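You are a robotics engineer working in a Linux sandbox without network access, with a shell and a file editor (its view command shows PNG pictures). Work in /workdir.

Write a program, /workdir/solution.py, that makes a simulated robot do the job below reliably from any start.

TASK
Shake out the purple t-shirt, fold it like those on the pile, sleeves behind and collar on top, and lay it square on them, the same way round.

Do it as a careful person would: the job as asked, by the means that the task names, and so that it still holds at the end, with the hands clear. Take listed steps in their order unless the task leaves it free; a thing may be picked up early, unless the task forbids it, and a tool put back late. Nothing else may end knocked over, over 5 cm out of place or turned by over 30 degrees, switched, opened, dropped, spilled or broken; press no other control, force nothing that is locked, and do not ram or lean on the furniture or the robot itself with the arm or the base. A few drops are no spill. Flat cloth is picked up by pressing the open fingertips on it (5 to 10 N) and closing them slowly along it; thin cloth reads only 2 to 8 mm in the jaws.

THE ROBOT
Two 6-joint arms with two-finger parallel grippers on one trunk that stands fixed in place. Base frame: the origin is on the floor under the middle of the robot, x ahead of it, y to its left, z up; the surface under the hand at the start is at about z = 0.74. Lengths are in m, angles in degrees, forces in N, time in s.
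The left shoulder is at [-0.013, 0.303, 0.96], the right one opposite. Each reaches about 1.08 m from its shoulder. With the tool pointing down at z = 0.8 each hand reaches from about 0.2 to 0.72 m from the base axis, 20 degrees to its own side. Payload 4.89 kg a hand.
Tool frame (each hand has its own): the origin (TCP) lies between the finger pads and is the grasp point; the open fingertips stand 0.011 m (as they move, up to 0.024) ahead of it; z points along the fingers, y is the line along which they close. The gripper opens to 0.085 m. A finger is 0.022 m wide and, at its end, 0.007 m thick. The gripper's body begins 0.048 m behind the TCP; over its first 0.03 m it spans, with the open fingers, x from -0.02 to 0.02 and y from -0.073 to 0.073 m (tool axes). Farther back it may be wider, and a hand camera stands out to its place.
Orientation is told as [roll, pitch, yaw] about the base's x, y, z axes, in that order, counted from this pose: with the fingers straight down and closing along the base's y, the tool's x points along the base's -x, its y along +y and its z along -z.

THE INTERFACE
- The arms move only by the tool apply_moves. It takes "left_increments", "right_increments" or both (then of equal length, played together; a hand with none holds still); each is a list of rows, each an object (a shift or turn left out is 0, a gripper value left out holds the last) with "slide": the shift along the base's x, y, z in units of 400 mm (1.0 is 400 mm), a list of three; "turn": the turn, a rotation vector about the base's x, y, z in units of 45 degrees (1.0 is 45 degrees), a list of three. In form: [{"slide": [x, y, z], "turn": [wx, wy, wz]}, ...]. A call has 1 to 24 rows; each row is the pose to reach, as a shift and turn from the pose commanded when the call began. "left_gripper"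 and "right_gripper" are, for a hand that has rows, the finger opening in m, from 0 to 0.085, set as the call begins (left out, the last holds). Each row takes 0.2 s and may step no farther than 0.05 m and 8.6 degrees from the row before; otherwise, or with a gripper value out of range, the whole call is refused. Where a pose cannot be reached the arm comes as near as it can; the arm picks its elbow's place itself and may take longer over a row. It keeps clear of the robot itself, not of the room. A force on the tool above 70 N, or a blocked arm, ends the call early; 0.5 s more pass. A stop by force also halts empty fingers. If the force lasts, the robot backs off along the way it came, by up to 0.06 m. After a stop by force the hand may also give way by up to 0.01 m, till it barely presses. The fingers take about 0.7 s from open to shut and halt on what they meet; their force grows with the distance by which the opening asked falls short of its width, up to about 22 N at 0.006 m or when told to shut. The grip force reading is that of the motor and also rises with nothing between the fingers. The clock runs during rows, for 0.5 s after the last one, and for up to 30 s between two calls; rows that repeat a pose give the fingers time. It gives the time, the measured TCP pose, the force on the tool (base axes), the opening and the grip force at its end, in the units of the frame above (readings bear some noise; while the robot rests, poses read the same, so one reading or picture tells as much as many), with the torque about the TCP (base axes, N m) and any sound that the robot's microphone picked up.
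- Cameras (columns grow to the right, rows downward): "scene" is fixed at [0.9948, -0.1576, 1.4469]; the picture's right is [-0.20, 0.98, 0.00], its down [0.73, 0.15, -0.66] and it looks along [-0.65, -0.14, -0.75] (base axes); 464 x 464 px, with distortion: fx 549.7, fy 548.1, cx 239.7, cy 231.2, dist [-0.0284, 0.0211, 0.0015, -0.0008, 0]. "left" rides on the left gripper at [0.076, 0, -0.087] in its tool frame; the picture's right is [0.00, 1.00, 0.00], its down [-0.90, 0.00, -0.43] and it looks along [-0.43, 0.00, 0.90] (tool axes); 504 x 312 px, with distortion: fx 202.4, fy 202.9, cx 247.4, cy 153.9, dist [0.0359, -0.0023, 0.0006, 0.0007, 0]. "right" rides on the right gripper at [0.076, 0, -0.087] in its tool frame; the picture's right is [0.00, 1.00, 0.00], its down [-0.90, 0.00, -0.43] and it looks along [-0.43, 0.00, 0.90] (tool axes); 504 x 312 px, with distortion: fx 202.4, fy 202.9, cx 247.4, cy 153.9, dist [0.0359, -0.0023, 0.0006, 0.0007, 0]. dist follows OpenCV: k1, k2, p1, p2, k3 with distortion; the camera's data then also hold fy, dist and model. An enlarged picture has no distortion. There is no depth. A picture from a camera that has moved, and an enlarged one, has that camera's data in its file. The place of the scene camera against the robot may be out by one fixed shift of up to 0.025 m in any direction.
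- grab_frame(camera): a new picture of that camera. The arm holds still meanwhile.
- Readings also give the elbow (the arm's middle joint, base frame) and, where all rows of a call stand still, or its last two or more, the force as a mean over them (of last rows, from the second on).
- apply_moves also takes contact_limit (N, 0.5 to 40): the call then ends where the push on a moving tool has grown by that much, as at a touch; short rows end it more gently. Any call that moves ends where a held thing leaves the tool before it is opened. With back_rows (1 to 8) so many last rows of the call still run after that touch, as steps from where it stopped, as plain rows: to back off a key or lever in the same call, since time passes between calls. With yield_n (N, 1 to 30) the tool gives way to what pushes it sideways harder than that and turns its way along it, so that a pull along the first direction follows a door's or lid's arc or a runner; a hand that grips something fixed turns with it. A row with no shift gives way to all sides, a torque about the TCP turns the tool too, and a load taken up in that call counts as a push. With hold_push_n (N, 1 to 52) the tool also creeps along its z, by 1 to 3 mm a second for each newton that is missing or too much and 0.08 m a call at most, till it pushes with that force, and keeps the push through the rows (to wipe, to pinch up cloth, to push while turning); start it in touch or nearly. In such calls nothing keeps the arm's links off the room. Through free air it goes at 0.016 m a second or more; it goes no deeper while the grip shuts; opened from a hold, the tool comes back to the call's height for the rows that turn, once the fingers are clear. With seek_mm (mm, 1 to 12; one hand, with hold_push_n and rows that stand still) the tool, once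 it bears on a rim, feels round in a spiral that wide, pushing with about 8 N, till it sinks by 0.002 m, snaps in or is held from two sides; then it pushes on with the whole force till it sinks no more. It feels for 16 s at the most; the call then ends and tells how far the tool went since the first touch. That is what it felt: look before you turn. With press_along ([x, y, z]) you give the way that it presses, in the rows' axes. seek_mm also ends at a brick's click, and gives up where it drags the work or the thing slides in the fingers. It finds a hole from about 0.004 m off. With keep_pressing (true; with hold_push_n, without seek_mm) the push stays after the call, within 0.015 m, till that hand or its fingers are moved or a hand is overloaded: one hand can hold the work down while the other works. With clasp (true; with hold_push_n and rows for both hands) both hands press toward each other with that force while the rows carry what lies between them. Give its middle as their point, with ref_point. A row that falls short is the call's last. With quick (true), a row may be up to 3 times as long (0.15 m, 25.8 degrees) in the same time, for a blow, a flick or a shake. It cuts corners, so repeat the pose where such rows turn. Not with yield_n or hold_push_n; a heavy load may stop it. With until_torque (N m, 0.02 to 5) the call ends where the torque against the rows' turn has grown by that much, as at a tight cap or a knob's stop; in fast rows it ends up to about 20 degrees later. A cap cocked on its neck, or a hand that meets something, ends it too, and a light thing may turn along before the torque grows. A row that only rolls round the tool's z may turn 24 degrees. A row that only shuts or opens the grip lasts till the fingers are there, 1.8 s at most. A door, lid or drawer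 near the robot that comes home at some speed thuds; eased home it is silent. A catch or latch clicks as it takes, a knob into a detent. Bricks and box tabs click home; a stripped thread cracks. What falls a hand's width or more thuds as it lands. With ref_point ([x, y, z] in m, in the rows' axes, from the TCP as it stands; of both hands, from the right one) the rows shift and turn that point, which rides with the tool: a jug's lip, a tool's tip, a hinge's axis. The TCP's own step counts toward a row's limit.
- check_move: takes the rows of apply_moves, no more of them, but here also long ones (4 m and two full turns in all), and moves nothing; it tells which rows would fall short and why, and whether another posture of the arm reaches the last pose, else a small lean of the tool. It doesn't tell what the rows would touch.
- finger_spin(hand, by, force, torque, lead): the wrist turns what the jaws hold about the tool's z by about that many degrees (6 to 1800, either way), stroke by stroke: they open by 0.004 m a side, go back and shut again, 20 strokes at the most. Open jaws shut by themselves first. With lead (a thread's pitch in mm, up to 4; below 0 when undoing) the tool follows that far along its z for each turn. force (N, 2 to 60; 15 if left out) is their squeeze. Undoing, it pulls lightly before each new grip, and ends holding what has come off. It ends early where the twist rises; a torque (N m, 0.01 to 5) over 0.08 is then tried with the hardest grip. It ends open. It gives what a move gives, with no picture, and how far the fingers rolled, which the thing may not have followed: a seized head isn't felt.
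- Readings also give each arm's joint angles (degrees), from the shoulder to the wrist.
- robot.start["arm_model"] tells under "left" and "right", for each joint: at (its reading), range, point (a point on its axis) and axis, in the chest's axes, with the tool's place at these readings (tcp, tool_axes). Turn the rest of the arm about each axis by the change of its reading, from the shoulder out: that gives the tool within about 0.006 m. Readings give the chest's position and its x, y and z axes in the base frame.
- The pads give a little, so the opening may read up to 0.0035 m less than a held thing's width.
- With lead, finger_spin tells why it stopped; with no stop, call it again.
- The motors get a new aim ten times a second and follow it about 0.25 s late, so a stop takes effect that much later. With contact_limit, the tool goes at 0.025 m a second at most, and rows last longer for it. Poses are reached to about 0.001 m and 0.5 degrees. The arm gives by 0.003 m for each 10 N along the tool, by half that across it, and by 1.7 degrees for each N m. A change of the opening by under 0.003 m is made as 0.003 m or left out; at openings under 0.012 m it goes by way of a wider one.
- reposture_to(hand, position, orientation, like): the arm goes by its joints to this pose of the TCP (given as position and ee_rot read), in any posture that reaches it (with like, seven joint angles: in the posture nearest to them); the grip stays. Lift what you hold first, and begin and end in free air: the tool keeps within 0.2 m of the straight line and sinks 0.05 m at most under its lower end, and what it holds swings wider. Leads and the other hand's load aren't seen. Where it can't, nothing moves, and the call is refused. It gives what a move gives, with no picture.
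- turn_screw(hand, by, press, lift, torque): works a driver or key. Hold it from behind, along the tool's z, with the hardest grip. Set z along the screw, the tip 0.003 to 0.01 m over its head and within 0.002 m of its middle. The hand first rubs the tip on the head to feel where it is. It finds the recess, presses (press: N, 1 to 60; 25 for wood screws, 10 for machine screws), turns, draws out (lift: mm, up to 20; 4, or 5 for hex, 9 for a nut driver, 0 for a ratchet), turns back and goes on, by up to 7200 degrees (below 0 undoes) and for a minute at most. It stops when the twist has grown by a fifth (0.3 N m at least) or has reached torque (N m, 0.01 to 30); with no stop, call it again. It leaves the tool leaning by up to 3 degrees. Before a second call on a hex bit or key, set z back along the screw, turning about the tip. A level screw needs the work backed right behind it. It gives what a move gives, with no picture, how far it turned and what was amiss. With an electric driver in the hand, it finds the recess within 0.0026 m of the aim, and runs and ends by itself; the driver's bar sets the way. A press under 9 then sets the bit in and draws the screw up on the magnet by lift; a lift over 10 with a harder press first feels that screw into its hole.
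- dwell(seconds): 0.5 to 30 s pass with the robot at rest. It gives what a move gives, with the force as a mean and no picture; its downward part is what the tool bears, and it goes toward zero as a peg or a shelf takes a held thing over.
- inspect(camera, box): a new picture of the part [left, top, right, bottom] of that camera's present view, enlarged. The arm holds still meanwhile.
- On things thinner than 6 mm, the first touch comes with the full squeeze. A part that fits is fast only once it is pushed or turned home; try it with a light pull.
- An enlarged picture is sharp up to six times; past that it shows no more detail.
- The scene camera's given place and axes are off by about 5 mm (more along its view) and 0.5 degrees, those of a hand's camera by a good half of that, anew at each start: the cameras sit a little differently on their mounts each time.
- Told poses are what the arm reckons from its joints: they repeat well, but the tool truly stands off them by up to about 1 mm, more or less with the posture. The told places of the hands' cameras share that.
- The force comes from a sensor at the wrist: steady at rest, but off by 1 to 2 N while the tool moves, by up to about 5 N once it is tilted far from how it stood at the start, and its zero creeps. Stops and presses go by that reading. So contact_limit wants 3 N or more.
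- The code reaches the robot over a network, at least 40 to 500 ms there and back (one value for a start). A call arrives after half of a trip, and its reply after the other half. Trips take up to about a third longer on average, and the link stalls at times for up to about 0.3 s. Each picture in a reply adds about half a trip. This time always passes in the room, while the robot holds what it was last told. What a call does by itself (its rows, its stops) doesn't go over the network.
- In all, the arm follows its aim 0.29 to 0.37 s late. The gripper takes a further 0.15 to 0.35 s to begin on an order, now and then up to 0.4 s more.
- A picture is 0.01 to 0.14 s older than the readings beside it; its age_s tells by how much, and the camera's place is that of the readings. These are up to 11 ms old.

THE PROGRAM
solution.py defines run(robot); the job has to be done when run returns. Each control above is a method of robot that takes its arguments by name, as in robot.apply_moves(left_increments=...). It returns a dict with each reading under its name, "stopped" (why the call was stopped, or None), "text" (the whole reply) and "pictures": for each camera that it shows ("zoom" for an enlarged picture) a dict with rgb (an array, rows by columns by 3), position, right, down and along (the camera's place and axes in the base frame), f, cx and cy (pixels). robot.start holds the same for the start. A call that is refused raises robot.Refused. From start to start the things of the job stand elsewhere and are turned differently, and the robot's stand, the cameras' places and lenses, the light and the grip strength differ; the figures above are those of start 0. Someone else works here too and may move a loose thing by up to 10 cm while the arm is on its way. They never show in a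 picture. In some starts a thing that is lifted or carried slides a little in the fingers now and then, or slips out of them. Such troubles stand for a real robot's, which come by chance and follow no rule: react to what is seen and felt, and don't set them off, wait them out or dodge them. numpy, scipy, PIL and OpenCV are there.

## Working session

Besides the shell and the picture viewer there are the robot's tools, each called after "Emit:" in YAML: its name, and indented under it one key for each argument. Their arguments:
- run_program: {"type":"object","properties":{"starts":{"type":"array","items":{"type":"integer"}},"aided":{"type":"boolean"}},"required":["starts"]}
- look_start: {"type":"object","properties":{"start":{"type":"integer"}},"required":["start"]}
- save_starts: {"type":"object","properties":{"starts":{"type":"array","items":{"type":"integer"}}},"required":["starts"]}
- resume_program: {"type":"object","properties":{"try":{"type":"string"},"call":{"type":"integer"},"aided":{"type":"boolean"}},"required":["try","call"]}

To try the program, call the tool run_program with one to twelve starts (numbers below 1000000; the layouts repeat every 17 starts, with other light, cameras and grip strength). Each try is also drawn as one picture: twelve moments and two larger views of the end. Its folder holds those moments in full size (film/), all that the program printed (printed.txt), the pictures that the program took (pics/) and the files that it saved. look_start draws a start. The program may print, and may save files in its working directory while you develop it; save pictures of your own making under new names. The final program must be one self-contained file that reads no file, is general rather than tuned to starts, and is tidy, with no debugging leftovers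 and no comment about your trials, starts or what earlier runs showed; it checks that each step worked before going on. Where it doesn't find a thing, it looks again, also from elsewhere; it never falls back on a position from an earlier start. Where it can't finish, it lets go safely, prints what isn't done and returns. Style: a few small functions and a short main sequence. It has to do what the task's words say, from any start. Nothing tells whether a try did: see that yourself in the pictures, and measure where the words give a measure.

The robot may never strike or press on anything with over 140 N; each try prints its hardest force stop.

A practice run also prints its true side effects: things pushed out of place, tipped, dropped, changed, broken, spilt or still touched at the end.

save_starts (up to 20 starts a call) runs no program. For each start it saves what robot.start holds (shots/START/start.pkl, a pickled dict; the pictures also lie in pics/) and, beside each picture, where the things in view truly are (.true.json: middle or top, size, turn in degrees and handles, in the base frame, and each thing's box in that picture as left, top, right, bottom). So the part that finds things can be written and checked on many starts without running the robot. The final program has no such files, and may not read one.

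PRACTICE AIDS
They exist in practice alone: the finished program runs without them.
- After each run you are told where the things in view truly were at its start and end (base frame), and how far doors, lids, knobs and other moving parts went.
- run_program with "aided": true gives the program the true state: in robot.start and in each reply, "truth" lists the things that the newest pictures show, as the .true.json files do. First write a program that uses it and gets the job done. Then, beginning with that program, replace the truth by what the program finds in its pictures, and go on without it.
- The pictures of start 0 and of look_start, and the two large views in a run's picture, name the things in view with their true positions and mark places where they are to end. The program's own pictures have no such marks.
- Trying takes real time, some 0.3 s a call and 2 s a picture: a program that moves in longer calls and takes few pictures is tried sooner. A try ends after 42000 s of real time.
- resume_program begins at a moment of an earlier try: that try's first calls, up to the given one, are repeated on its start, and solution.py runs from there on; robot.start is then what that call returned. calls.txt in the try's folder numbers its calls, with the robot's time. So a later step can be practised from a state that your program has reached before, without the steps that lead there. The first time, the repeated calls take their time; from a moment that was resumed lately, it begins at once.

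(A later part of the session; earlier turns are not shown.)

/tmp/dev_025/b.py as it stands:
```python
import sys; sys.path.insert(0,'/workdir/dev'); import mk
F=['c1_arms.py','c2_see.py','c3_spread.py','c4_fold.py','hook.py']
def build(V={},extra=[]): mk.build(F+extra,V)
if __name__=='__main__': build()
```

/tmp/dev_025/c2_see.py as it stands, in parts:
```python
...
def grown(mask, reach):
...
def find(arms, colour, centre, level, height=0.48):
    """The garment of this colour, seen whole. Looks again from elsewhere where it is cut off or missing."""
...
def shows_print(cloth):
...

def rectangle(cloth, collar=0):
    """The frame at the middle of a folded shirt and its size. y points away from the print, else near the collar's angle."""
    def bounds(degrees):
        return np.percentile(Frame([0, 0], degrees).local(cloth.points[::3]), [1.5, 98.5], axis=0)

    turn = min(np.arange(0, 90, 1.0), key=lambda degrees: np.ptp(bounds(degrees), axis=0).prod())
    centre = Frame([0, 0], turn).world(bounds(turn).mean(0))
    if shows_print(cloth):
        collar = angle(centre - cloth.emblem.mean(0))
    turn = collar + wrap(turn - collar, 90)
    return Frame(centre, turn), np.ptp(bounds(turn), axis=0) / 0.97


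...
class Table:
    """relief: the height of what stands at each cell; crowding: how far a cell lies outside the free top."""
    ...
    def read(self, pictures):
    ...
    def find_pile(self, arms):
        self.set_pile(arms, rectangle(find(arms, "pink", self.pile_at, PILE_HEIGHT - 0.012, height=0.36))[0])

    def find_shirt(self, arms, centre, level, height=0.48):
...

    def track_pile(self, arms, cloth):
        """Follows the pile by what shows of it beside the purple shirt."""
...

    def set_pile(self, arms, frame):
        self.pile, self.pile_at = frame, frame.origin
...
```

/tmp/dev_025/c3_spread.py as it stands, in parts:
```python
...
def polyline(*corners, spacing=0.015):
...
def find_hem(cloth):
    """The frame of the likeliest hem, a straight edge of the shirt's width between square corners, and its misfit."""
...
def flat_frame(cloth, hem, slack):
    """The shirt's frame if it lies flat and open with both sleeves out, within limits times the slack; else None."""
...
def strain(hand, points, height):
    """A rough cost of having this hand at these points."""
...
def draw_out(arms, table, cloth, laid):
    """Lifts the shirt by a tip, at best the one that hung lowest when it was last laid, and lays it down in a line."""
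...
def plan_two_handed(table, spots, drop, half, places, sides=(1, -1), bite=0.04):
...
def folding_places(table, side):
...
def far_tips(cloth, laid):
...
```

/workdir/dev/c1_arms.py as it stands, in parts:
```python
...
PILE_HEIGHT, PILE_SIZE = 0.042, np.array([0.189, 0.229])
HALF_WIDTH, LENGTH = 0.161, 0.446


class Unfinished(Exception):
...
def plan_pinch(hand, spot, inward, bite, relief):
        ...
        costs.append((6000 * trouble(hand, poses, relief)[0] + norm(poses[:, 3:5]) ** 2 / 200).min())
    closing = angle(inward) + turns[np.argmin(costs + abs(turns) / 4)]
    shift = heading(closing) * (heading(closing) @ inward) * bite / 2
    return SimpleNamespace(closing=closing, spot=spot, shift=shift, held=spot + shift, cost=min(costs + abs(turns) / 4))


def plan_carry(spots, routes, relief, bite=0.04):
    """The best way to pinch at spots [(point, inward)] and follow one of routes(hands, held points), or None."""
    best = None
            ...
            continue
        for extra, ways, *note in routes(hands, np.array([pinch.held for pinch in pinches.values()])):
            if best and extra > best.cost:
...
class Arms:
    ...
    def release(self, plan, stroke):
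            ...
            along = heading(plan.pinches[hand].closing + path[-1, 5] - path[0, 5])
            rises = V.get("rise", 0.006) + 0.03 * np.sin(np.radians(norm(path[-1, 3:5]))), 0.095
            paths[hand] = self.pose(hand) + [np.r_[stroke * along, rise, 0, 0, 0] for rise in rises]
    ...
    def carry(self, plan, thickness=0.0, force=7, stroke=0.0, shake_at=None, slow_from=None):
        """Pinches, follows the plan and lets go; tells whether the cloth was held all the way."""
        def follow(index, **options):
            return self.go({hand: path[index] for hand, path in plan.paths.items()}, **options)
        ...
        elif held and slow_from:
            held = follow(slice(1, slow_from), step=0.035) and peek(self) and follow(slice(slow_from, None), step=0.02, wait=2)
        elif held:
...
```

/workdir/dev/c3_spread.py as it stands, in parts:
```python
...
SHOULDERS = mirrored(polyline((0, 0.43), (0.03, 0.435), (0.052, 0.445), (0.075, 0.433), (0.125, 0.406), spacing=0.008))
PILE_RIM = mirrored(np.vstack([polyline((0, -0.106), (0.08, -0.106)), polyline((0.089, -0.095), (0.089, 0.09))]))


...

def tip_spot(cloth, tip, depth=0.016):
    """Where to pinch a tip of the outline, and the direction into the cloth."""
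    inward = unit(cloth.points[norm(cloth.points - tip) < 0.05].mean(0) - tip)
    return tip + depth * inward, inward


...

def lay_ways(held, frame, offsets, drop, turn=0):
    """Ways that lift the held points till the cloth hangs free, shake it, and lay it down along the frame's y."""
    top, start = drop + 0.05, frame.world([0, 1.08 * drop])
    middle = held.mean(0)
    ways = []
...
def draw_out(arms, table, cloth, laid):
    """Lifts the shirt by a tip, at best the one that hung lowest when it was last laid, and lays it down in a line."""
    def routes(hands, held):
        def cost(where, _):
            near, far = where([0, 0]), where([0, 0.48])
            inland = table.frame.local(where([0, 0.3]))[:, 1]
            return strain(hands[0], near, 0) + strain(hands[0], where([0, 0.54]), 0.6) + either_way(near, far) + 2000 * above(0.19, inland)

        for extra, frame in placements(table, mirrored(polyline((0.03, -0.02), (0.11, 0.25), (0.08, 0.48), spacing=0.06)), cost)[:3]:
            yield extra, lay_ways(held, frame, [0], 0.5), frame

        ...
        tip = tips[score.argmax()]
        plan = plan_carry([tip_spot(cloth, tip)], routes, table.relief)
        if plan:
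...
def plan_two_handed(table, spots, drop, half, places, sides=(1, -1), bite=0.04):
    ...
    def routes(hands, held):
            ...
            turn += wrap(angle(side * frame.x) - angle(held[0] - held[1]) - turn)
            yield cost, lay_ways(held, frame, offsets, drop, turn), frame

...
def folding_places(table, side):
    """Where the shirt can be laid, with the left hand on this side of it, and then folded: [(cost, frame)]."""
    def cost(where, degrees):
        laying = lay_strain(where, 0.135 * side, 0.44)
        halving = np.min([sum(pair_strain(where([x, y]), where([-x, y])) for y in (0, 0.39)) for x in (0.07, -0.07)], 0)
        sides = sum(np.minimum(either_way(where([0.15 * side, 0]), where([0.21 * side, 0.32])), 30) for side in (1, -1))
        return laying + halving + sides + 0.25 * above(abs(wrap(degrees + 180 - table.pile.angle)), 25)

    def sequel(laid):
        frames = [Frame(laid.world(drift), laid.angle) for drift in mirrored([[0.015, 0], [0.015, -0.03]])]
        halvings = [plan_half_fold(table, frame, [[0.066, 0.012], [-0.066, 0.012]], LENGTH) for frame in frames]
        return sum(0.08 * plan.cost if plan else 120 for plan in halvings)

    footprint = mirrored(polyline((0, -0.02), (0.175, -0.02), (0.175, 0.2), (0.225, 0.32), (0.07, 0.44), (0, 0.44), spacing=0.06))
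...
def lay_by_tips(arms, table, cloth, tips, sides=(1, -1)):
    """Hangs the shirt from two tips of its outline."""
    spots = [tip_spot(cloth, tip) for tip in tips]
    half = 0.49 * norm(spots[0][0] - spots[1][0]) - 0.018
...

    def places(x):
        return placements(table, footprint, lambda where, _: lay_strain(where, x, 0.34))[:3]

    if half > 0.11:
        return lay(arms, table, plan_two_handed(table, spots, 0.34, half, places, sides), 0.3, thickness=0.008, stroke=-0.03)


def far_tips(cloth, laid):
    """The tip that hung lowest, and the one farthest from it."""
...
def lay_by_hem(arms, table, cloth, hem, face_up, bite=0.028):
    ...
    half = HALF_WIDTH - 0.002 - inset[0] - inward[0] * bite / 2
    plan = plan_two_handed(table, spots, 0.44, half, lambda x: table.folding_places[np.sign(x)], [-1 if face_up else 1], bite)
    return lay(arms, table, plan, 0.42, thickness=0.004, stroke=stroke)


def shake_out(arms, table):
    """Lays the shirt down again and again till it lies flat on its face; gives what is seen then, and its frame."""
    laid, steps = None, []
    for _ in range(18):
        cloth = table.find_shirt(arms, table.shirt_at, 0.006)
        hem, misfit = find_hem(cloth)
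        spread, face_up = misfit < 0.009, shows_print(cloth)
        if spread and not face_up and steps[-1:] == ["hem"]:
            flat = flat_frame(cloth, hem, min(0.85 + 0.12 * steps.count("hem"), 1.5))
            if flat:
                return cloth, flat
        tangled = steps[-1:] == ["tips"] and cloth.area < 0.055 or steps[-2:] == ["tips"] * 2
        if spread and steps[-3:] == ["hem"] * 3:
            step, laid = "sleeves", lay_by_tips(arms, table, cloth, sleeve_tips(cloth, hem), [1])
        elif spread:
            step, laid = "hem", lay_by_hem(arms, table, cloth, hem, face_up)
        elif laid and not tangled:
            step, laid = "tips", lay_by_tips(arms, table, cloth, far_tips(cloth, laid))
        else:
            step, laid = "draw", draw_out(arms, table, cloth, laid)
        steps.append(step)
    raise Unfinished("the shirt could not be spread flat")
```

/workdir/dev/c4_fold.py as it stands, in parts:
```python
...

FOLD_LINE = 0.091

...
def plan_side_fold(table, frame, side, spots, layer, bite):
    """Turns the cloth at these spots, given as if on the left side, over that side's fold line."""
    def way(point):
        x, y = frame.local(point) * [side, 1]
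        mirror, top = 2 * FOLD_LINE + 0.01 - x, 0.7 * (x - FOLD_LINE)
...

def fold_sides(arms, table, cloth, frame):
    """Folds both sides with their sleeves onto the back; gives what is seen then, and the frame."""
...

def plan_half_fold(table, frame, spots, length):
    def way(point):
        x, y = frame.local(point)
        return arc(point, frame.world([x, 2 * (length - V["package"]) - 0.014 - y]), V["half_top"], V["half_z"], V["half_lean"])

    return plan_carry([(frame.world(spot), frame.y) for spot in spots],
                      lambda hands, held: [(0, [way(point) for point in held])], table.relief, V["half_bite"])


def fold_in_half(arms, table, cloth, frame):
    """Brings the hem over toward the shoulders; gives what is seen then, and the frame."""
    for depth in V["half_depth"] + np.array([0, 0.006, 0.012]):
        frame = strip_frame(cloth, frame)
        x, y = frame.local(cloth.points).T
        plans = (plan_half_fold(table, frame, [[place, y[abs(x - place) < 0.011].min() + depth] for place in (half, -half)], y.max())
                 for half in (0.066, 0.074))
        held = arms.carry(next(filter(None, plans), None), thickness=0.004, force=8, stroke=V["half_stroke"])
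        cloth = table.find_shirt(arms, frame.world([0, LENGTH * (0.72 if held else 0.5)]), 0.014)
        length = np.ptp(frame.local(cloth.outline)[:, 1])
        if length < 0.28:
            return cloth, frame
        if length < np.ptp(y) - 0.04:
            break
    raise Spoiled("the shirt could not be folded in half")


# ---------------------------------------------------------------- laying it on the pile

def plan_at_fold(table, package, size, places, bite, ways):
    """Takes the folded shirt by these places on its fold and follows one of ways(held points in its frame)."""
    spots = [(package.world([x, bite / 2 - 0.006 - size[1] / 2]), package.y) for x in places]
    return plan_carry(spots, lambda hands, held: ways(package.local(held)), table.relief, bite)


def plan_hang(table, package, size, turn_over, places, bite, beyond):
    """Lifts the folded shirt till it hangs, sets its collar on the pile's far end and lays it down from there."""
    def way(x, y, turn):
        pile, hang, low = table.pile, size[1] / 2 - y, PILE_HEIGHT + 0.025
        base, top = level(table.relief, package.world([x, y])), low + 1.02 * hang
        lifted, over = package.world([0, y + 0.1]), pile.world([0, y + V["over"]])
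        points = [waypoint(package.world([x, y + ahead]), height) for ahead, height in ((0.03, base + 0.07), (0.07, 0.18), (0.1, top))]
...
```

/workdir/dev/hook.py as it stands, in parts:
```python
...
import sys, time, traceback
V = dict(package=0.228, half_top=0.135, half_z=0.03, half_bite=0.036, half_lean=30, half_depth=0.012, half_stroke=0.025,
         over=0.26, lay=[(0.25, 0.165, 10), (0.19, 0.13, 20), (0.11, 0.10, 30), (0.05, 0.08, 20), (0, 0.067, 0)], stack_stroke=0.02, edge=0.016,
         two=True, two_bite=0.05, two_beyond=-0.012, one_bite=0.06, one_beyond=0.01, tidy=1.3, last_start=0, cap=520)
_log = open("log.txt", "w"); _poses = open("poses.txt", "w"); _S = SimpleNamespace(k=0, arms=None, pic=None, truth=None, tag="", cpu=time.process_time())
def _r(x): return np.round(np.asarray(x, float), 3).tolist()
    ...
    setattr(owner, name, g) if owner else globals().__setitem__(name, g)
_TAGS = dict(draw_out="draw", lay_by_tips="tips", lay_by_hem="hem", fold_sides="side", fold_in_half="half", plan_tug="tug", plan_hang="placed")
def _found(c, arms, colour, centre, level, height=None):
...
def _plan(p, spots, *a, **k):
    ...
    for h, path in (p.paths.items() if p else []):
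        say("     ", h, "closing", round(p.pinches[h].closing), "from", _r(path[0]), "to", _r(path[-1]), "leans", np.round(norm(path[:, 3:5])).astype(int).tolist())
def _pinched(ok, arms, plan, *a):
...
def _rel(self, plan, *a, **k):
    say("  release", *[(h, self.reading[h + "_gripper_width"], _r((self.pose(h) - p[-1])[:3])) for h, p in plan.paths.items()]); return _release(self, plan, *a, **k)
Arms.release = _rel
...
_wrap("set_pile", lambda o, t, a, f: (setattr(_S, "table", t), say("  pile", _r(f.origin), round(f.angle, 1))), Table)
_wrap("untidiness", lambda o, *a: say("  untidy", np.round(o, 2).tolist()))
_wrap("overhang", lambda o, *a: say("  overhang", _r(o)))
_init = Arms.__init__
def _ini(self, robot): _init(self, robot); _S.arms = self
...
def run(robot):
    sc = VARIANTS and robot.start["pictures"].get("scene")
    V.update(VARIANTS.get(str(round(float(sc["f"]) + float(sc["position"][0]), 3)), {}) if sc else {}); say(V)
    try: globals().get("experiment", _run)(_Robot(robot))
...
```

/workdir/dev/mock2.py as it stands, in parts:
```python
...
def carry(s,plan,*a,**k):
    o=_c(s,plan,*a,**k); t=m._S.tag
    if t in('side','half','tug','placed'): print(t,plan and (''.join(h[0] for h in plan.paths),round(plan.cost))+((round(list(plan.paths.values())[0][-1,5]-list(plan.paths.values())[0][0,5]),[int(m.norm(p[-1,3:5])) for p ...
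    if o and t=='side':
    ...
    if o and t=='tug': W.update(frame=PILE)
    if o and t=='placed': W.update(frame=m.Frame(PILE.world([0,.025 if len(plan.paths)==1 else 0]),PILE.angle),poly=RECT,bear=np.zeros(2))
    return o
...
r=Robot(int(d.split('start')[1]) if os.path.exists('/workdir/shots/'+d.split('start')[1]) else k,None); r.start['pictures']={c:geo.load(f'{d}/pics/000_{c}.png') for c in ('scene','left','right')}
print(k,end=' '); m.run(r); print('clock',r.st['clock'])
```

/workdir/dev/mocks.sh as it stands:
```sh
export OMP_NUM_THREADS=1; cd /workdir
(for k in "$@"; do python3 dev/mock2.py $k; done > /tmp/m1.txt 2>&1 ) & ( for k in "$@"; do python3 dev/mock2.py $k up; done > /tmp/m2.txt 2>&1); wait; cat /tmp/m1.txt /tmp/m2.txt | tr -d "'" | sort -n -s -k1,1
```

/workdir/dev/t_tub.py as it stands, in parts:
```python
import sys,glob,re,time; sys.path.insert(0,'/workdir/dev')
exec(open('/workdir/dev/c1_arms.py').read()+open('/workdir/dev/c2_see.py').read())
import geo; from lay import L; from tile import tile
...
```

```bash
cd /workdir; for s in 31 45 47 63 36 55 39 61 49; do echo == $s; sed "s/{'centre.*//" runs/025_start$s/log.txt | grep -v SHORT | sed -n '/fold_in_half/,/see pink/p' | grep -E "strip|plan |closing|pinch|release" | tail -6 | cut -c9-190; done; python3 dev/tile.py 4 450 450 $(for s in 31 45 47 63; do ls runs/025_start$s/w*half.png | tail -1; done)
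```

```text
== 31
 strip [0.903, -0.281] -153.3 [[-0.09, 0.089], [-0.093, 0.098], [-0.092, 0.1], [-0.094, 0.097], [-0.094, 0.093]]
 plan [[0.925, -0.343], [0.865, -0.226]] (107, []) cpu 0.5
     right closing -153 from [0.925, -0.343, 0.0, 0.0, 0.0, 116.684] to [0.608, -0.503, 0.034, -20.104, -10.104, 116.684] leans [0, 8, 8, 15, 22, 22, 22]
     left closing -113 from [0.865, -0.226, 0.0, -34.438, 14.843, -23.316] to [0.546, -0.396, 0.034, -34.438, 14.843, -23.316] leans [38, 30, 24, 22, 22, 30, 38]
 pinch True ('right', 0.0022, [-0.015, -0.008, 0.007], [1.7, 1.2, 7.6]) ('left', 0.0044, [-0.005, -0.012, 0.011], [1.2, 0.8, 8.5])
 release ('right', 0.0022, [-0.001, -0.0, -0.005]) ('left', 0.0044, [-0.0, -0.001, -0.005])
== 45
 strip [0.893, -0.206] -143.6 [[-0.094, 0.091], [-0.096, 0.099], [-0.09, 0.099], [-0.089, 0.092], [-0.091, 0.087]]
 plan [[0.924, -0.265], [0.846, -0.159]] (110, []) cpu 0.5
     right closing -144 from [0.924, -0.265, 0.0, 4.454, -6.034, 126.433] to [0.637, -0.478, 0.034, -18.102, -13.362, 126.433] leans [8, 8, 8, 15, 22, 22, 22]
     left closing -79 from [0.846, -0.159, 0.0, -29.405, -5.947, 11.433] to [0.551, -0.386, 0.034, -17.676, 11.729, 11.433] leans [30, 21, 21, 21, 21, 21, 21]
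 pinch True ('right', 0.0032, [-0.013, -0.01, 0.004], [2.4, 2.0, 8.1]) ('left', 0.0032, [0.001, -0.008, 0.011], [-0.9, 5.5, 8.6])
 release ('right', 0.0032, [-0.002, -0.001, -0.005]) ('left', 0.0032, [0.0, -0.0, -0.004])
== 47
 strip [0.88, -0.244] -150.9 [[-0.088, 0.091], [-0.097, 0.094], [-0.096, 0.096], [-0.094, 0.095], [-0.097, 0.093]]
 plan [[0.903, -0.307], [0.837, -0.192]] (116, []) cpu 0.4
     right closing -151 from [0.903, -0.307, 0.0, 0.0, 0.0, 119.08] to [0.594, -0.479, 0.034, -19.664, -10.936, 119.08] leans [0, 8, 8, 15, 22, 22, 22]
     left closing -86 from [0.837, -0.192, 0.0, -37.405, -2.668, 4.08] to [0.522, -0.376, 0.034, -23.51, 13.361, 4.08] leans [38, 27, 21, 21, 17, 27, 27]
 pinch True ('right', 0.0036, [-0.014, -0.008, 0.005], [1.7, 1.5, 7.9]) ('left', 0.0032, [0.001, -0.007, 0.01], [-1.5, 0.2, 7.7])
 release ('right', 0.0036, [-0.002, 0.0, -0.005]) ('left', 0.0028, [-0.0, 0.0, -0.004])
== 63
 strip [0.937, -0.261] -166.9 [[-0.087, 0.091], [-0.098, 0.098], [-0.096, 0.097], [-0.097, 0.096], [-0.1, 0.101]]
 plan [[0.931, -0.33], [0.915, -0.198]] (233, []) cpu 0.3
     right closing -167 from [0.931, -0.33, 0.0, 0.0, 0.0, 103.081] to [0.619, -0.402, 0.034, -21.916, -5.092, 103.081] leans [0, 8, 8, 15, 22, 22, 22]
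     left closing -102 from [0.915, -0.198, 0.0, -44.03, 9.294, -191.919] to [0.563, -0.287, 0.034, -20.466, 11.985, -191.919] leans [45, 31, 24, 17, 15, 15, 24]
 pinch True ('right', 0.0032, [-0.017, -0.004, 0.005], [2.4, 0.7, 7.5]) ('left', 0.0048, [-0.005, -0.004, 0.013], [-0.9, 2.1, 7.3])
 release ('right', 0.0027, [-0.001, -0.001, -0.005]) ('left', 0.0048, [-0.001, 0.001, -0.005])
== 36
 plan [[0.899, -0.376], [0.874, -0.246]] None cpu 0.4
 plan [[0.901, -0.384], [0.871, -0.239]] (207, []) cpu 0.2
     right closing -164 from [0.901, -0.384, 0.0, 0.0, 0.0, 105.507] to [0.593, -0.469, 0.034, -21.681, -6.015, 105.507] leans [0, 7, 7, 15, 22, 22, 22]
     left closing -99 from [0.871, -0.239, 0.0, -44.384, 7.422, -189.493] to [0.532, -0.34, 0.034, -20.955, 11.108, -189.493] leans [45, 31, 24, 17, 15, 24, 24]
 pinch True ('right', 0.0033, [-0.016, -0.004, 0.007], [2.1, 1.5, 8.5]) ('left', 0.0041, [-0.004, -0.004, 0.013], [1.3, -0.7, 8.4])
 release ('right', 0.0033, [-0.002, -0.001, -0.005]) ('left', 0.0037, [-0.001, -0.0, -0.003])
== 55
 strip [0.903, -0.319] -144.9 [[-0.084, 0.082], [-0.094, 0.084], [-0.094, 0.084], [-0.088, 0.086], [-0.086, 0.088]]
 plan [[0.934, -0.377], [0.854, -0.273]] (320, []) cpu 0.6
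     right closing -145 from [0.934, -0.377, 0.0, 0.0, 0.0, 125.118] to [0.651, -0.576, 0.034, -18.404, -12.943, 125.118] leans [0, 8, 8, 15, 22, 22, 22]
     left closing -105 from [0.854, -0.273, 0.0, -50.739, 13.484, -194.882] to [0.579, -0.477, 0.034, -32.39, 24.128, -194.882] leans [52, 40, 40, 40, 34, 34, 40]
 pinch True ('right', 0.0073, [-0.014, -0.009, 0.005], [2.1, 1.1, 6.8]) ('left', 0.0035, [-0.007, -0.008, 0.013], [0.9, 1.1, 7.8])
 release ('right', 0.0029, [-0.001, -0.001, -0.005]) ('left', 0.0033, [-0.001, -0.001, -0.005])
== 39
 strip [0.429, 0.087] 1.4 [[-0.085, 0.081], [-0.083, 0.087], [-0.083, 0.087], [-0.082, 0.082], [-0.082, 0.08]]
 plan [[0.45, 0.153], [0.44, 0.021]] (24, []) cpu 1.3
     left closing 1 from [0.45, 0.153, 0.0, 0.0, 0.0, -88.577] to [0.782, 0.161, 0.034, 22.493, 0.559, -88.577] leans [0, 7, 7, 15, 22, 22, 22]
     right closing 1 from [0.44, 0.021, 0.0, 0.186, -7.498, 91.423] to [0.798, 0.03, 0.034, 15.368, -14.623, 91.423] leans [8, 11, 11, 17, 17, 17, 21]
 pinch True ('left', 0.0019, [0.018, 0.0, 0.004], [-2.1, -0.4, 9.2]) ('right', 0.0032, [0.018, 0.001, 0.005], [-2.0, 0.2, 8.6])
 release ('left', 0.0019, [0.0, 0.0, -0.003]) ('right', 0.0032, [-0.0, -0.0, -0.003])
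== 61
 strip [0.618, 0.394] -65.5 [[-0.085, 0.086], [-0.085, 0.084], [-0.082, 0.071], [-0.074, 0.07], [-0.07, 0.073]]
 plan [[0.682, 0.411], [0.563, 0.354]] (250, []) cpu 0.8
     left closing -66 from [0.682, 0.411, 0.0, 0.0, 0.0, 24.498] to [0.83, 0.086, 0.034, 6.22, -13.65, 24.498] leans [0, 8, 8, 15, 15, 15, 15]
     right closing -66 from [0.563, 0.354, 0.0, -40.949, -18.66, 24.498] to [0.709, 0.034, 0.034, -31.619, -39.134, 24.498] leans [45, 46, 46, 47, 50, 50, 50]
 pinch True ('left', 0.0032, [0.007, -0.016, 0.005], [-0.8, 1.9, 7.2]) ('right', 0.0027, [0.006, -0.016, 0.012], [-3.2, 3.2, 8.4])
 release ('left', 0.0032, [-0.0, -0.001, -0.003]) ('right', 0.0027, [0.001, -0.001, -0.002])
== 49
 plan [[0.847, -0.091], [0.906, 0.027]] None cpu 0.5
 plan [[0.843, -0.098], [0.91, 0.034]] (36, []) cpu 0.2
     right closing 152 from [0.843, -0.098, 0.0, -6.969, -13.283, 62.317] to [0.535, 0.063, 0.034, -19.925, 10.453, 62.317] leans [15, 11, 7, 15, 22, 22, 22]
     left closing 132 from [0.91, 0.034, 0.0, -11.091, -10.099, -137.683] to [0.607, 0.199, 0.034, -20.694, 11.588, -137.683] leans [15, 11, 8, 15, 24, 24, 24]
 pinch True ('right', 0.0016, [-0.014, 0.007, 0.004], [3.0, -1.8, 6.9]) ('left', 0.0036, [-0.011, 0.012, 0.008], [1.4, -1.2, 8.3])
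 release ('right', 0.0016, [-0.002, 0.001, -0.005]) ('left', 0.0036, [-0.001, 0.001, -0.005])
```

View /workdir/v/a.png

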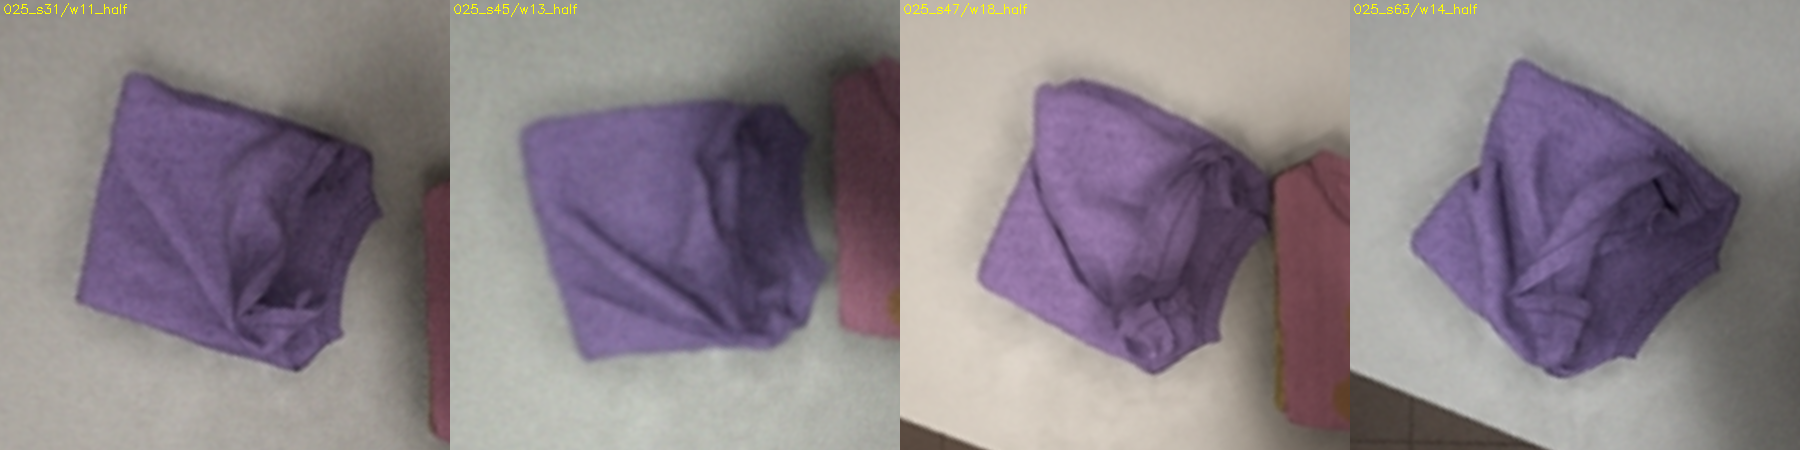

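```bash
cd /workdir; grep "see purple" runs/026_start43/log.txt | grep -o "'centre': \[[^]]*\]"; python3 - <<'E'
def edit(p, *pairs):
    s=open(p).read()
    for a,b in pairs:
        assert s.count(a)==1,(p,a,s.count(a)); s=s.replace(a,b)
    open(p,'w').write(s)
def cut(p,a,b,new):
    s=open(p).read(); i=s.index(a); j=s.index(b,i) if b else len(s); open(p,'w').write(s[:i]+new+s[j:])

edit('dev/c1_arms.py',
('''    closing = angle(inward) + turns[np.argmin(costs + abs(turns) / 4)]
    shift = heading(closing) * (heading(closing) @ inward) * bite / 2
    return SimpleNamespace(closing=closing, spot=spot, shift=shift, held=spot + shift, cost=min(costs + abs(turns) / 4))''',
'''    cost, askew = min(zip(costs + abs(turns) / 4, turns))
    shift = heading(angle(inward) + askew) * np.cos(np.radians(askew)) * bite / 2
    return SimpleNamespace(closing=angle(inward) + askew, askew=askew, spot=spot, shift=shift, held=spot + shift, cost=cost)'''),
('follow one of routes(hands, held points), or None','follow one of routes(pinches), or None'),
('routes(hands, np.array([pinch.held for pinch in pinches.values()]))','routes(pinches)'),
('V.get("rise", 0.006) + 0.03','0.004 + 0.03'),
('follow(slice(1, slow_from), step=0.035) and peek(self) and follow','follow(slice(1, slow_from), step=0.035) and follow'),
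('HALF_WIDTH, LENGTH = 0.161, 0.446\n','HALF_WIDTH, LENGTH = 0.161, 0.446\nLAST_START, LAST_LAY = 850, 1150\n'),
)
cut('dev/c2_see.py','    def track_pile','    def set_pile','')
edit('dev/c2_see.py',
('''def rectangle(cloth, collar=0):
    """The frame at the middle of a folded shirt and its size. y points away from the print, else near the collar's angle."""
    def bounds(degrees):
        return np.percentile(Frame([0, 0], degrees).local(cloth.points[::3]), [1.5, 98.5], axis=0)

    turn = min(np.arange(0, 90, 1.0), key=lambda degrees: np.ptp(bounds(degrees), axis=0).prod())
    centre = Frame([0, 0], turn).world(bounds(turn).mean(0))
    if shows_print(cloth):
        collar = angle(centre - cloth.emblem.mean(0))
    turn = collar + wrap(turn - collar, 90)
    return Frame(centre, turn), np.ptp(bounds(turn), axis=0) / 0.97
''','''def rectangle(cloth, collar):
    """The frame at the middle of a folded shirt, with y roughly at the collar's angle, and its size."""
    def bounds(degrees):
        return np.percentile(Frame([0, 0], degrees).local(cloth.points[::3]), [1.5, 98.5], axis=0)

    turn = min(collar + np.arange(-45, 45, 1.0), key=lambda degrees: np.ptp(bounds(degrees), axis=0).prod())
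    return Frame(Frame([0, 0], turn).world(bounds(turn).mean(0)), turn), np.ptp(bounds(turn), axis=0) / 0.97
'''),
('''        self.set_pile(arms, rectangle(find(arms, "pink", self.pile_at, PILE_HEIGHT - 0.012, height=0.36))[0])
''','''        cloth = find(arms, "pink", self.pile_at, PILE_HEIGHT - 0.012, height=0.36)
        if not shows_print(cloth):
            raise Unfinished("it could not be seen which way round the pile lies")
        frame, self.pile_size = rectangle(cloth, angle(cloth.points.mean(0) - cloth.emblem.mean(0)))
        self.set_pile(arms, frame)
'''))

edit('dev/c3_spread.py',
('PILE_RIM = mirrored(np.vstack([polyline((0, -0.106), (0.08, -0.106)), polyline((0.089, -0.095), (0.089, 0.09))]))\n',''),
('''def lay_ways(held, frame, offsets, drop, turn=0):
    """Ways that lift the held points till the cloth hangs free, shake it, and lay it down along the frame's y."""
    top, start = drop + 0.05, frame.world([0, 1.08 * drop])
''','''def lay_ways(pinches, frame, offsets, drop, turn=0):
    """Ways that lift the held points till the cloth hangs free, shake it, and lay it down along the frame's y."""
    top, start = drop + 0.05, frame.world([0, 1.08 * drop])
    held = np.array([pinch.held for pinch in pinches.values()])
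'''),
('''    def routes(hands, held):
        def cost(where, _):''','''    def routes(pinches):
        hand, = pinches

        def cost(where, _):'''),
('strain(hands[0], near, 0) + strain(hands[0], where','strain(hand, near, 0) + strain(hand, where'),
('lay_ways(held, frame, [0], 0.5)','lay_ways(pinches, frame, [0], 0.5)'),
('''    def routes(hands, held):
        first = SIDE[hands[0]]
''','''    def routes(pinches):
        first, held = SIDE[next(iter(pinches))], np.array([pinch.held for pinch in pinches.values()])
'''),
('lay_ways(held, frame, offsets, drop, turn), frame','lay_ways(pinches, frame, offsets, drop, turn), frame'),
(' + sides + 0.25 * above(abs(wrap(degrees + 180 - table.pile.angle)), 25)',' + sides'),
('    def cost(where, degrees):\n        laying','    def cost(where, _):\n        laying'),
('''        halvings = [plan_half_fold(table, frame, [[0.066, 0.012], [-0.066, 0.012]], LENGTH) for frame in frames]
        return sum(0.08 * plan.cost if plan else 120 for plan in halvings)
''','''        halvings = [plan_half_fold(table, frame, mirrored([[0.072, 0.012]]), LENGTH) for frame in frames]
        return sum(0.1 * plan.cost + sum(abs(pinch.askew) / 2 for pinch in plan.pinches.values()) if plan else 150
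                   for plan in halvings)
'''),
('''    plan = plan_two_handed(table, spots, 0.44, half, lambda x: table.folding_places[np.sign(x)], [-1 if face_up else 1], bite)
    return lay(arms, table, plan, 0.42, thickness=0.004, stroke=stroke)
''','''
    def places(x):
        return [(cost + 50 * table.used.count(frame), frame) for cost, frame in table.folding_places[np.sign(x)]]

    plan = plan_two_handed(table, spots, 0.44, half, places, [-1 if face_up else 1], bite)
    table.used.append(lay(arms, table, plan, 0.42, thickness=0.004, stroke=stroke))
    return table.used[-1]
'''),
('''def tip_spot(cloth, tip, depth=0.016):
    """Where to pinch a tip of the outline, and the direction into the cloth."""
    inward = unit(cloth.points[norm(cloth.points - tip) < 0.05].mean(0) - tip)
    return tip + depth * inward, inward
''','''def tip_spot(table, cloth, tip):
    """Where to pinch a tip of the outline, farther in on the pile, and the direction into the cloth."""
    inward = unit(cloth.points[norm(cloth.points - tip) < 0.05].mean(0) - tip)
    return tip + (0.04 if level(table.relief, tip + 0.04 * inward) else 0.016) * inward, inward
'''),
('[tip_spot(cloth, tip)], routes','[tip_spot(table, cloth, tip)], routes'),
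('spots = [tip_spot(cloth, tip) for','spots = [tip_spot(table, cloth, tip) for'),
)
cut('dev/c3_spread.py','def shake_out',None,'''def shake_out(arms, table):
    """Lays the shirt down again and again till it lies flat on its face; gives what is seen then, and its frame."""
    laid, face_up, steps = None, False, ["none"]
    while arms.reading["clock"] < LAST_LAY:
        cloth = table.find_shirt(arms, table.shirt_at, level(table.relief, table.shirt_at) + 0.006)
        hem, misfit = find_hem(cloth)
        spread = misfit < 0.009 and steps[-4:] != ["hem"] * 4
        face_up = not face_up if steps[-1] == "sleeves" else shows_print(cloth)
        if misfit < 0.009 and not face_up and steps[-1] == "hem":
            flat = flat_frame(cloth, hem, min(0.85 + 0.12 * steps.count("hem"), 1.5))
            if flat:
                return cloth, flat
        tangled = steps[-1] == "tips" and cloth.area < 0.055 or steps[-2:] == ["tips"] * 2
        if spread and steps[-2:] != ["failed"] * 2:
            step, laid = "hem", lay_by_hem(arms, table, cloth, hem, face_up)
        elif spread and steps[-3:] != ["failed"] * 3:
            step, laid = "sleeves", lay_by_tips(arms, table, cloth, sleeve_tips(cloth, hem), [1])
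        elif laid and not tangled:
            step, laid = "tips", lay_by_tips(arms, table, cloth, far_tips(cloth, laid))
        else:
            step, laid = "draw", draw_out(arms, table, cloth, laid)
        steps.append(step if laid else "failed")
    raise Unfinished("the shirt could not be spread flat")
''')

p='dev/c4_fold.py'
cut(p,'FOLD_LINE = 0.091','def follow','''FOLD_LINE, FOLDED_LENGTH = 0.091, 0.235


def plan_fold(table, spots, target, bite):
    """Turns the cloth at the spots over in an arc. target(held point) gives its end, top, last height and last lean.
    A hand that closed askew turns to the mirrored angle on the way, as the cloth in it does."""
    def arc(pinch, share):
        start, (end, top, height, lean) = pinch.held, target(pinch.held)
        return [waypoint(start + k * (end - start), 0.004 + k * height + top * (1 - abs(2 * k - 1) ** 1.5),
                         k * lean * unit(end - start), -k * share * pinch.askew) for k in np.arange(1, 7) / 6]

    def routes(pinches):
        for share in (2, 1, 0) if any(pinch.askew for pinch in pinches.values()) else (2,):
            yield 150 * (2 - share), [arc(pinch, share) for pinch in pinches.values()]

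    return plan_carry(spots, routes, table.relief, bite)


''')
cut(p,'    def way(point):\n        x, y = frame.local(point) * [side, 1]','def fold_sides','''    def target(point):
        x, y = frame.local(point) * [side, 1]
        mirror, top = 2 * FOLD_LINE - x, 0.7 * (x - FOLD_LINE)
        if y < 0.15:
            return frame.world([side * min(mirror + 0.01, 0.06), 0.012]), max(top, 0.03), 0.014, 10
        slack, reach, least = (0.018, 0.06, 0.03) if len(spots) == 2 else (0.002, 0.03, 0.075)
        return frame.world([side * min(mirror + slack, reach), y]), max(top, least), 0.024 + 0.01 * layer, 30

    return plan_fold(table, [(frame.world([side * x, y]), -side * frame.x) for x, y in spots], target, bite)


''')
cut(p,'def plan_half_fold',None,'''def plan_half_fold(table, frame, spots, length):
    def target(point):
        x, y = frame.local(point)
        return frame.world([x, 2 * (length - FOLDED_LENGTH) - 0.014 - y]), 0.135, 0.03, 30

    return plan_fold(table, [(frame.world(spot), frame.y) for spot in spots], target, 0.036)


def fold_in_half(arms, table, cloth, frame):
    """Brings the hem over toward the shoulders; gives what is seen then, and the frame."""
    for depth in (0.012, 0.018, 0.024, 0.032):
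        frame = strip_frame(cloth, frame)
        x, y = frame.local(cloth.points).T
        edges = np.percentile(x[y < 0.035], [99, 1])
        plans = (plan_half_fold(table, frame, [[place, y[abs(x - place) < 0.008].min() + depth] for place in places], y.max())
                 for places in (edges - [0.016, -0.016], edges - [0.008, -0.008]))
        held = arms.carry(next(filter(None, plans), None), thickness=0.004, force=8, stroke=0.025)
        cloth = table.find_shirt(arms, frame.world([0, LENGTH * (0.72 if held else 0.5)]), 0.014)
        length = np.ptp(frame.local(cloth.outline)[:, 1])
        if length < 0.28:
            return cloth, frame
        if length < np.ptp(y) - 0.04:
            break
    raise Spoiled("the shirt could not be folded in half")


# ---------------------------------------------------------------- laying it on the pile

STACK_BITE, STACK_STROKE = 0.05, 0.04
DRAW_ON = (0.25, 0.165, 10), (0.19, 0.13, 20), (0.11, 0.10, 30), (0.05, 0.08, 20), (0, 0.067, 0)


def plan_stacking(table, package, size):
    """Lifts the folded shirt by the middle of its fold, turns it over and draws it onto the pile over its far edge."""
    def routes(pinches):
        pile, (pinch,) = table.pile, pinches.values()
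        y = package.local(pinch.held)[1]
        top, least = size[1] / 2 - y + PILE_HEIGHT + 0.03, wrap(pile.angle + 180 - package.angle - 2 * pinch.askew)
        lifted, over = package.world([0, y + 0.1]), pile.world([0, y + DRAW_ON[0][0] + 0.01])
        for turn in (least, least - 360 * np.sign(least)):
            way = [waypoint(package.world([0, y + ahead]), height) for ahead, height in ((0.03, 0.07), (0.07, 0.18), (0.1, top))]
            way += [waypoint(lifted + k * (over - lifted), top, turn=k * turn) for k in (1 / 3, 2 / 3, 1)]
            way += [waypoint(pile.world([0, y + ahead]), height, -lean * pile.y, turn) for ahead, height, lean in DRAW_ON]
            yield abs(turn) / 4, [way]

    return plan_carry([(package.world([0, STACK_BITE / 2 - 0.006 - size[1] / 2]), package.y)], routes, table.relief, STACK_BITE)


def faults(table, cloth):
    """How the shirt on the pile falls short of neat; each measure reaches 1 at its limit."""
    package, size = rectangle(cloth, table.pile.angle)
    edges = np.percentile(table.pile.local(cloth.points), [0.7, 99.3], axis=0) * [[-1], [1]]
    emblem = cloth.emblem[at(cloth.gap, cloth.emblem) < -0.008]
    x, y = package.local(emblem.mean(0)) if len(emblem) else (1, 1)
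    pink = ~grown(~(cloth.view.pink & cloth.view.seen), 0.004) & (norm(GRID - table.pile_at) < 0.26)
    return {"of another size": abs(size - table.pile_size - 0.006).max() / 0.023,
            "off the pile's edges": max(abs(edges - table.pile_size / 2 - 0.003).max(), cloth.gap[pink].max(initial=0)) / 0.022,
            "askew": abs(wrap(package.angle - table.pile.angle)) / 8,
            "ragged": max((1 - cloth.area / size.prod()) / 0.07, (abs(package.local(cloth.outline)) - size / 2).max() / 0.02),
            "not showing its front": max(abs(x) / 0.022, abs(y + 0.04) / 0.04, 0.0027 / (len(emblem) * CELL ** 2 + 1e-6))}


def stack(arms, table, cloth, frame):
    """Turns the folded shirt over onto the pile, and checks how it lies there."""
    table.find_pile(arms)
    for _ in range(3):
        package, size = rectangle(cloth, frame.angle)
        if shows_print(cloth) or abs(size - table.pile_size - [0.004, 0]).max() > 0.032:
            raise Spoiled("the folded shirt is not of the pile's shape")
        if arms.carry(plan_stacking(table, package, size), thickness=0.014, force=12, stroke=STACK_STROKE, slow_from=7):
            cloth = table.find_shirt(arms, table.pile_at, PILE_HEIGHT + 0.01, height=0.36)
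            wrong = [fault for fault, measure in faults(table, cloth).items() if measure > 1]
            if wrong:
                raise Spoiled("the shirt on the pile is " + " and ".join(wrong))
            return
        cloth = table.find_shirt(arms, package.origin, 0.014)
    raise Spoiled("the folded shirt could not be laid on the pile")


def fold_and_stack(arms, table):
    """Does the whole job, starting over from the shaking out where a step has spoilt the shirt."""
    table.folding_places, table.used = {side: folding_places(table, side) for side in (1, -1)}, []
    while True:
        try:
            cloth, frame = shake_out(arms, table)
            cloth, frame = fold_sides(arms, table, cloth, frame)
            cloth, frame = fold_in_half(arms, table, cloth, frame)
            return stack(arms, table, cloth, frame)
        except Spoiled as reason:
            if arms.reading["clock"] > LAST_START:
                raise
            print("Starting over:", reason)


def run(robot):
    arms = Arms(robot)
    try:
        fold_and_stack(arms, Table(arms))
    except (Unfinished, robot.Refused) as reason:
        print("Not done:", reason)
    arms.travel({}, opening=0.085)
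''')
h='dev/hook.py'
cut(h,'V = dict(','_log = open','V = dict(cap=620)\n')
edit(h,('plan_tug="tug", plan_hang="placed"','plan_stacking="placed"'),
('''_wrap("untidiness", lambda o, *a: say("  untidy", np.round(o, 2).tolist()))
_wrap("overhang", lambda o, *a: say("  overhang", _r(o)))
''','''_wrap("faults", lambda o, t, c: say("  faults", {k[:9]: round(float(v), 2) for k, v in o.items()}, "edges", _r(np.percentile(t.pile.local(c.points), [0.7, 99.3], axis=0)), "pile", _r(t.pile_size)))
_print = print
def print(*a, **k):
    if "file" not in k: say("PRINT", *a)
    _print(*a, **k)
'''),
('else {}); say(V)','else {}); say(V); globals().update({k: v for k, v in V.items() if k.isupper()})'),
('"closing", round(p.pinches[h].closing),','"closing", round(p.pinches[h].closing), "askew", p.pinches[h].askew,'),
('''for h, p in plan.paths.items()]); return _release(self, plan, *a, **k)''','''for h, p in plan.paths.items()]); _release(self, plan, *a, **k)'''))
edit('dev/mock2.py',("if t in('side','half','tug','placed'): print(t,plan and (''.join(h[0] for h in plan.paths),round(plan.cost))+","if t in('side','half','tug','placed'): print(t,plan and (''.join(h[0] for h in plan.paths),round(plan.cost))+tuple(f'{p.askew}>{plan.paths[h][-1,5]-plan.paths[h][0,5]:.0f}' for h,p in plan.pinches.items() if p.askew)+"),
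("m.Frame(PILE.world([0,.025 if len(plan.paths)==1 else 0]),PILE.angle)","PILE"),("print(k,end=' '); m.run(r)","m.LAST_START=0; print(k,end=' '); m.run(r)"))
E
python3 dev/b.py; time bash dev/mocks.sh 0 1 2 3 4 5 6 7 8 9 10 11 12 13 14 15 16 | cut -c1-330
```

```text
'centre': [0.448, -0.585, 0.794]
'centre': [0.452, -0.6, 0.771]
'centre': [0.488, -0.608, 0.8]
'centre': [0.456, -0.605, 0.771]
[]
0 lay 90 [-0.24  0.24] side (rl, 186) side (r, 5) side (r, 3) half (lr, 85) placed (r, 28, 72, [7]) clock 197.6
clock 127.8
0 lay -100 [0.17 0.28] side (lr, 144, -20>40) side (r, 5) side (r, 5) half (rl, 201, 40>-80) placed (r, 34, -99, [7]) clock 196.6
clock 129.1
1 lay 0 [-0.07  0.05] side (rl, 9) side (rl, 7) half (lr, 43) placed (r, 62, 151, [10]) clock 182.6
1 lay -180 [-0.04  0.47] side (l, 4) side (l, 2) side (rl, 48) half (rl, 60) placed (r, 18, -30, [7]) clock 194.4
2 lay 100 [-0.22  0.29] side (rl, 98) side (r, 5) side (r, 3) half (lr, 110, -20>40) placed (r, 29, 79, [7]) clock 201.9
2 lay -110 [0.14 0.33] side (lr, 168) side (r, 5) side (r, 2) half (rl, 204, 40>-80) placed (r, 28, -71, [10]) clock 198.4
3 lay -60 [0.13 0.11] side (lr, 17) side (l, 7) Not done: a side would not stay folded in
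3 lay 170 [-0.11  0.47] side (rl, 86) side (l, 4) side (l, 29) half (rl, 78, -20>40, 20>-40) placed (r, 15, -20, [7]) clock 189.4
4 lay 100 [-0.19  0.24] side (rl, 98) side (r, 5) side (r, 3) half (lr, 216) placed (r, 32, 94, [7]) clock 202.5
4 lay -90 [0.19 0.22] side (lr, 50) side (r, 5) side (r, 2) half (rl, 184, -20>40, 40>-80) placed (r, 29, -78, [7]) clock 190.9
5 lay 0 [-0.06  0.05] side (rl, 7) side (rl, 7) half (lr, 26) placed (r, 56, -161, [10]) clock 175.5
5 lay 170 [-0.08  0.48] side (rl, 14) side (l, 4) side (l, 1) half (rl, 19) placed (r, 17, 29, [10]) clock 188.6
6 lay 100 [-0.23  0.31] side (rl, 70) side (r, 5) side (r, 3) half (lr, 79) placed (r, 35, 94, [0]) clock 194.0
6 lay -120 [0.12 0.37] side (lr, 134) side (r, 5) side (r, 2) half (rl, 56, 20>-40) placed (r, 23, -45, [0]) clock 189.9
7 lay 0 [-0.08  0.03] side (rl, 7) side (rl, 11) half (lr, 45) placed (l, 60, -163, [10]) clock 186.1
7 lay 160 [-0.14  0.48] side (rl, 37) side (l, 5) side (l, 9) half (rl, 36, -20>40) placed (r, 23, 36, [10]) clock 186.9
8 lay 100 [-0.23  0.28] side (rl, 93) side (r, 5) side (r, 3) half (lr, 126, -40>80) placed (r, 35, 103, [7]) clock 197.9
8 lay -90 [0.2  0.23] side (lr, 20) side (r, 5) side (r, 13) half (rl, 146, -40>80) placed (r, 27, -67, [10]) clock 191.6
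9 lay 90 [-0.22  0.29] side (rl, 186) side (r, 5) side (r, 3) half (lr, 93, -20>40) placed (r, 37, 106, [10]) clock 190.5
9 lay -100 [0.2 0.3] side (lr, 80) side (r, 5) side (r, 2) half (rl, 109, 65>-130) placed (r, 26, -64, [10]) clock 191.1
10 lay -60 [0.16 0.13] side (lr, 28) side (l, 7) side (l, 49) half (lr, 125) placed (r, 49, -105, [7]) clock 197.2
10 lay 160 [-0.11  0.47] side (rl, 68) side (l, 5) side (l, 30) half (rl, 68, -40>80) placed (r, 31, 38, [10]) clock 188.0
11 lay 100 [-0.25  0.28] side (rl, 84) side (r, 5) side (r, 3) half (lr, 136, -40>80) placed (r, 27, 69, [10]) clock 196.0
11 lay -80 [0.15 0.23] side (lr, 21) side (r, 5) side (r, 5) half (rl, 189, -40>80, 20>-40) placed (r, 38, -112, [7]) clock 189.3
12 lay 100 [-0.23  0.3 ] side (rl, 105) side (r, 7) side (r, 3) half (lr, 108, -20>40) placed (r, 35, 102, [7]) clock 198.7
12 lay -120 [0.13 0.32] side (rl, 187, 20>-40) side (r, 5) side (r, 2) half (rl, 80, 65>-130) placed (r, 20, -39, [10]) clock 195.0
13 lay 90 [-0.22  0.28] side (rl, 167) side (r, 5) side (r, 6) half (lr, 83) placed (r, 38, 112, [10]) clock 195.8
13 lay -90 [0.2  0.29] side (lr, 65) side (r, 5) side (r, 10) half (rl, 454, 40>0) placed (r, 27, -70, [10]) clock 191.5
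14 lay 90 [-0.23  0.29] side (rl, 167) side (r, 5) side (r, 6) half (lr, 77, -20>40) placed (r, 31, 91, [7]) clock 189.3
14 lay -110 [0.16 0.33] side (lr, 170) side (r, 2) Not done: a side would not stay folded in
15 lay 0 [-0.05  0.05] side (rl, 7) side (rl, 7) half (lr, 24) placed (r, 56, 155, [10]) clock 177.9
15 lay 170 [-0.08  0.48] side (rl, 16) side (rl, 524, 65>0, -20>0) half (rl, 18) placed (r, 13, -13, [7]) clock 176.8
16 lay 90 [-0.21  0.25] side (rl, 67) side (r, 5) side (r, 2) half (lr, 52) placed (r, 40, 120, [10]) clock 196.4
16 lay -110 [0.19 0.35] side (lr, 114) side (r, 5) side (r, 14) half (rl, 64, 20>-40, 20>-40) placed (r, 21, -41, [10]) clock 189.0
real	5m49.977s
user	11m2.549s
sys	0m13.233s
```

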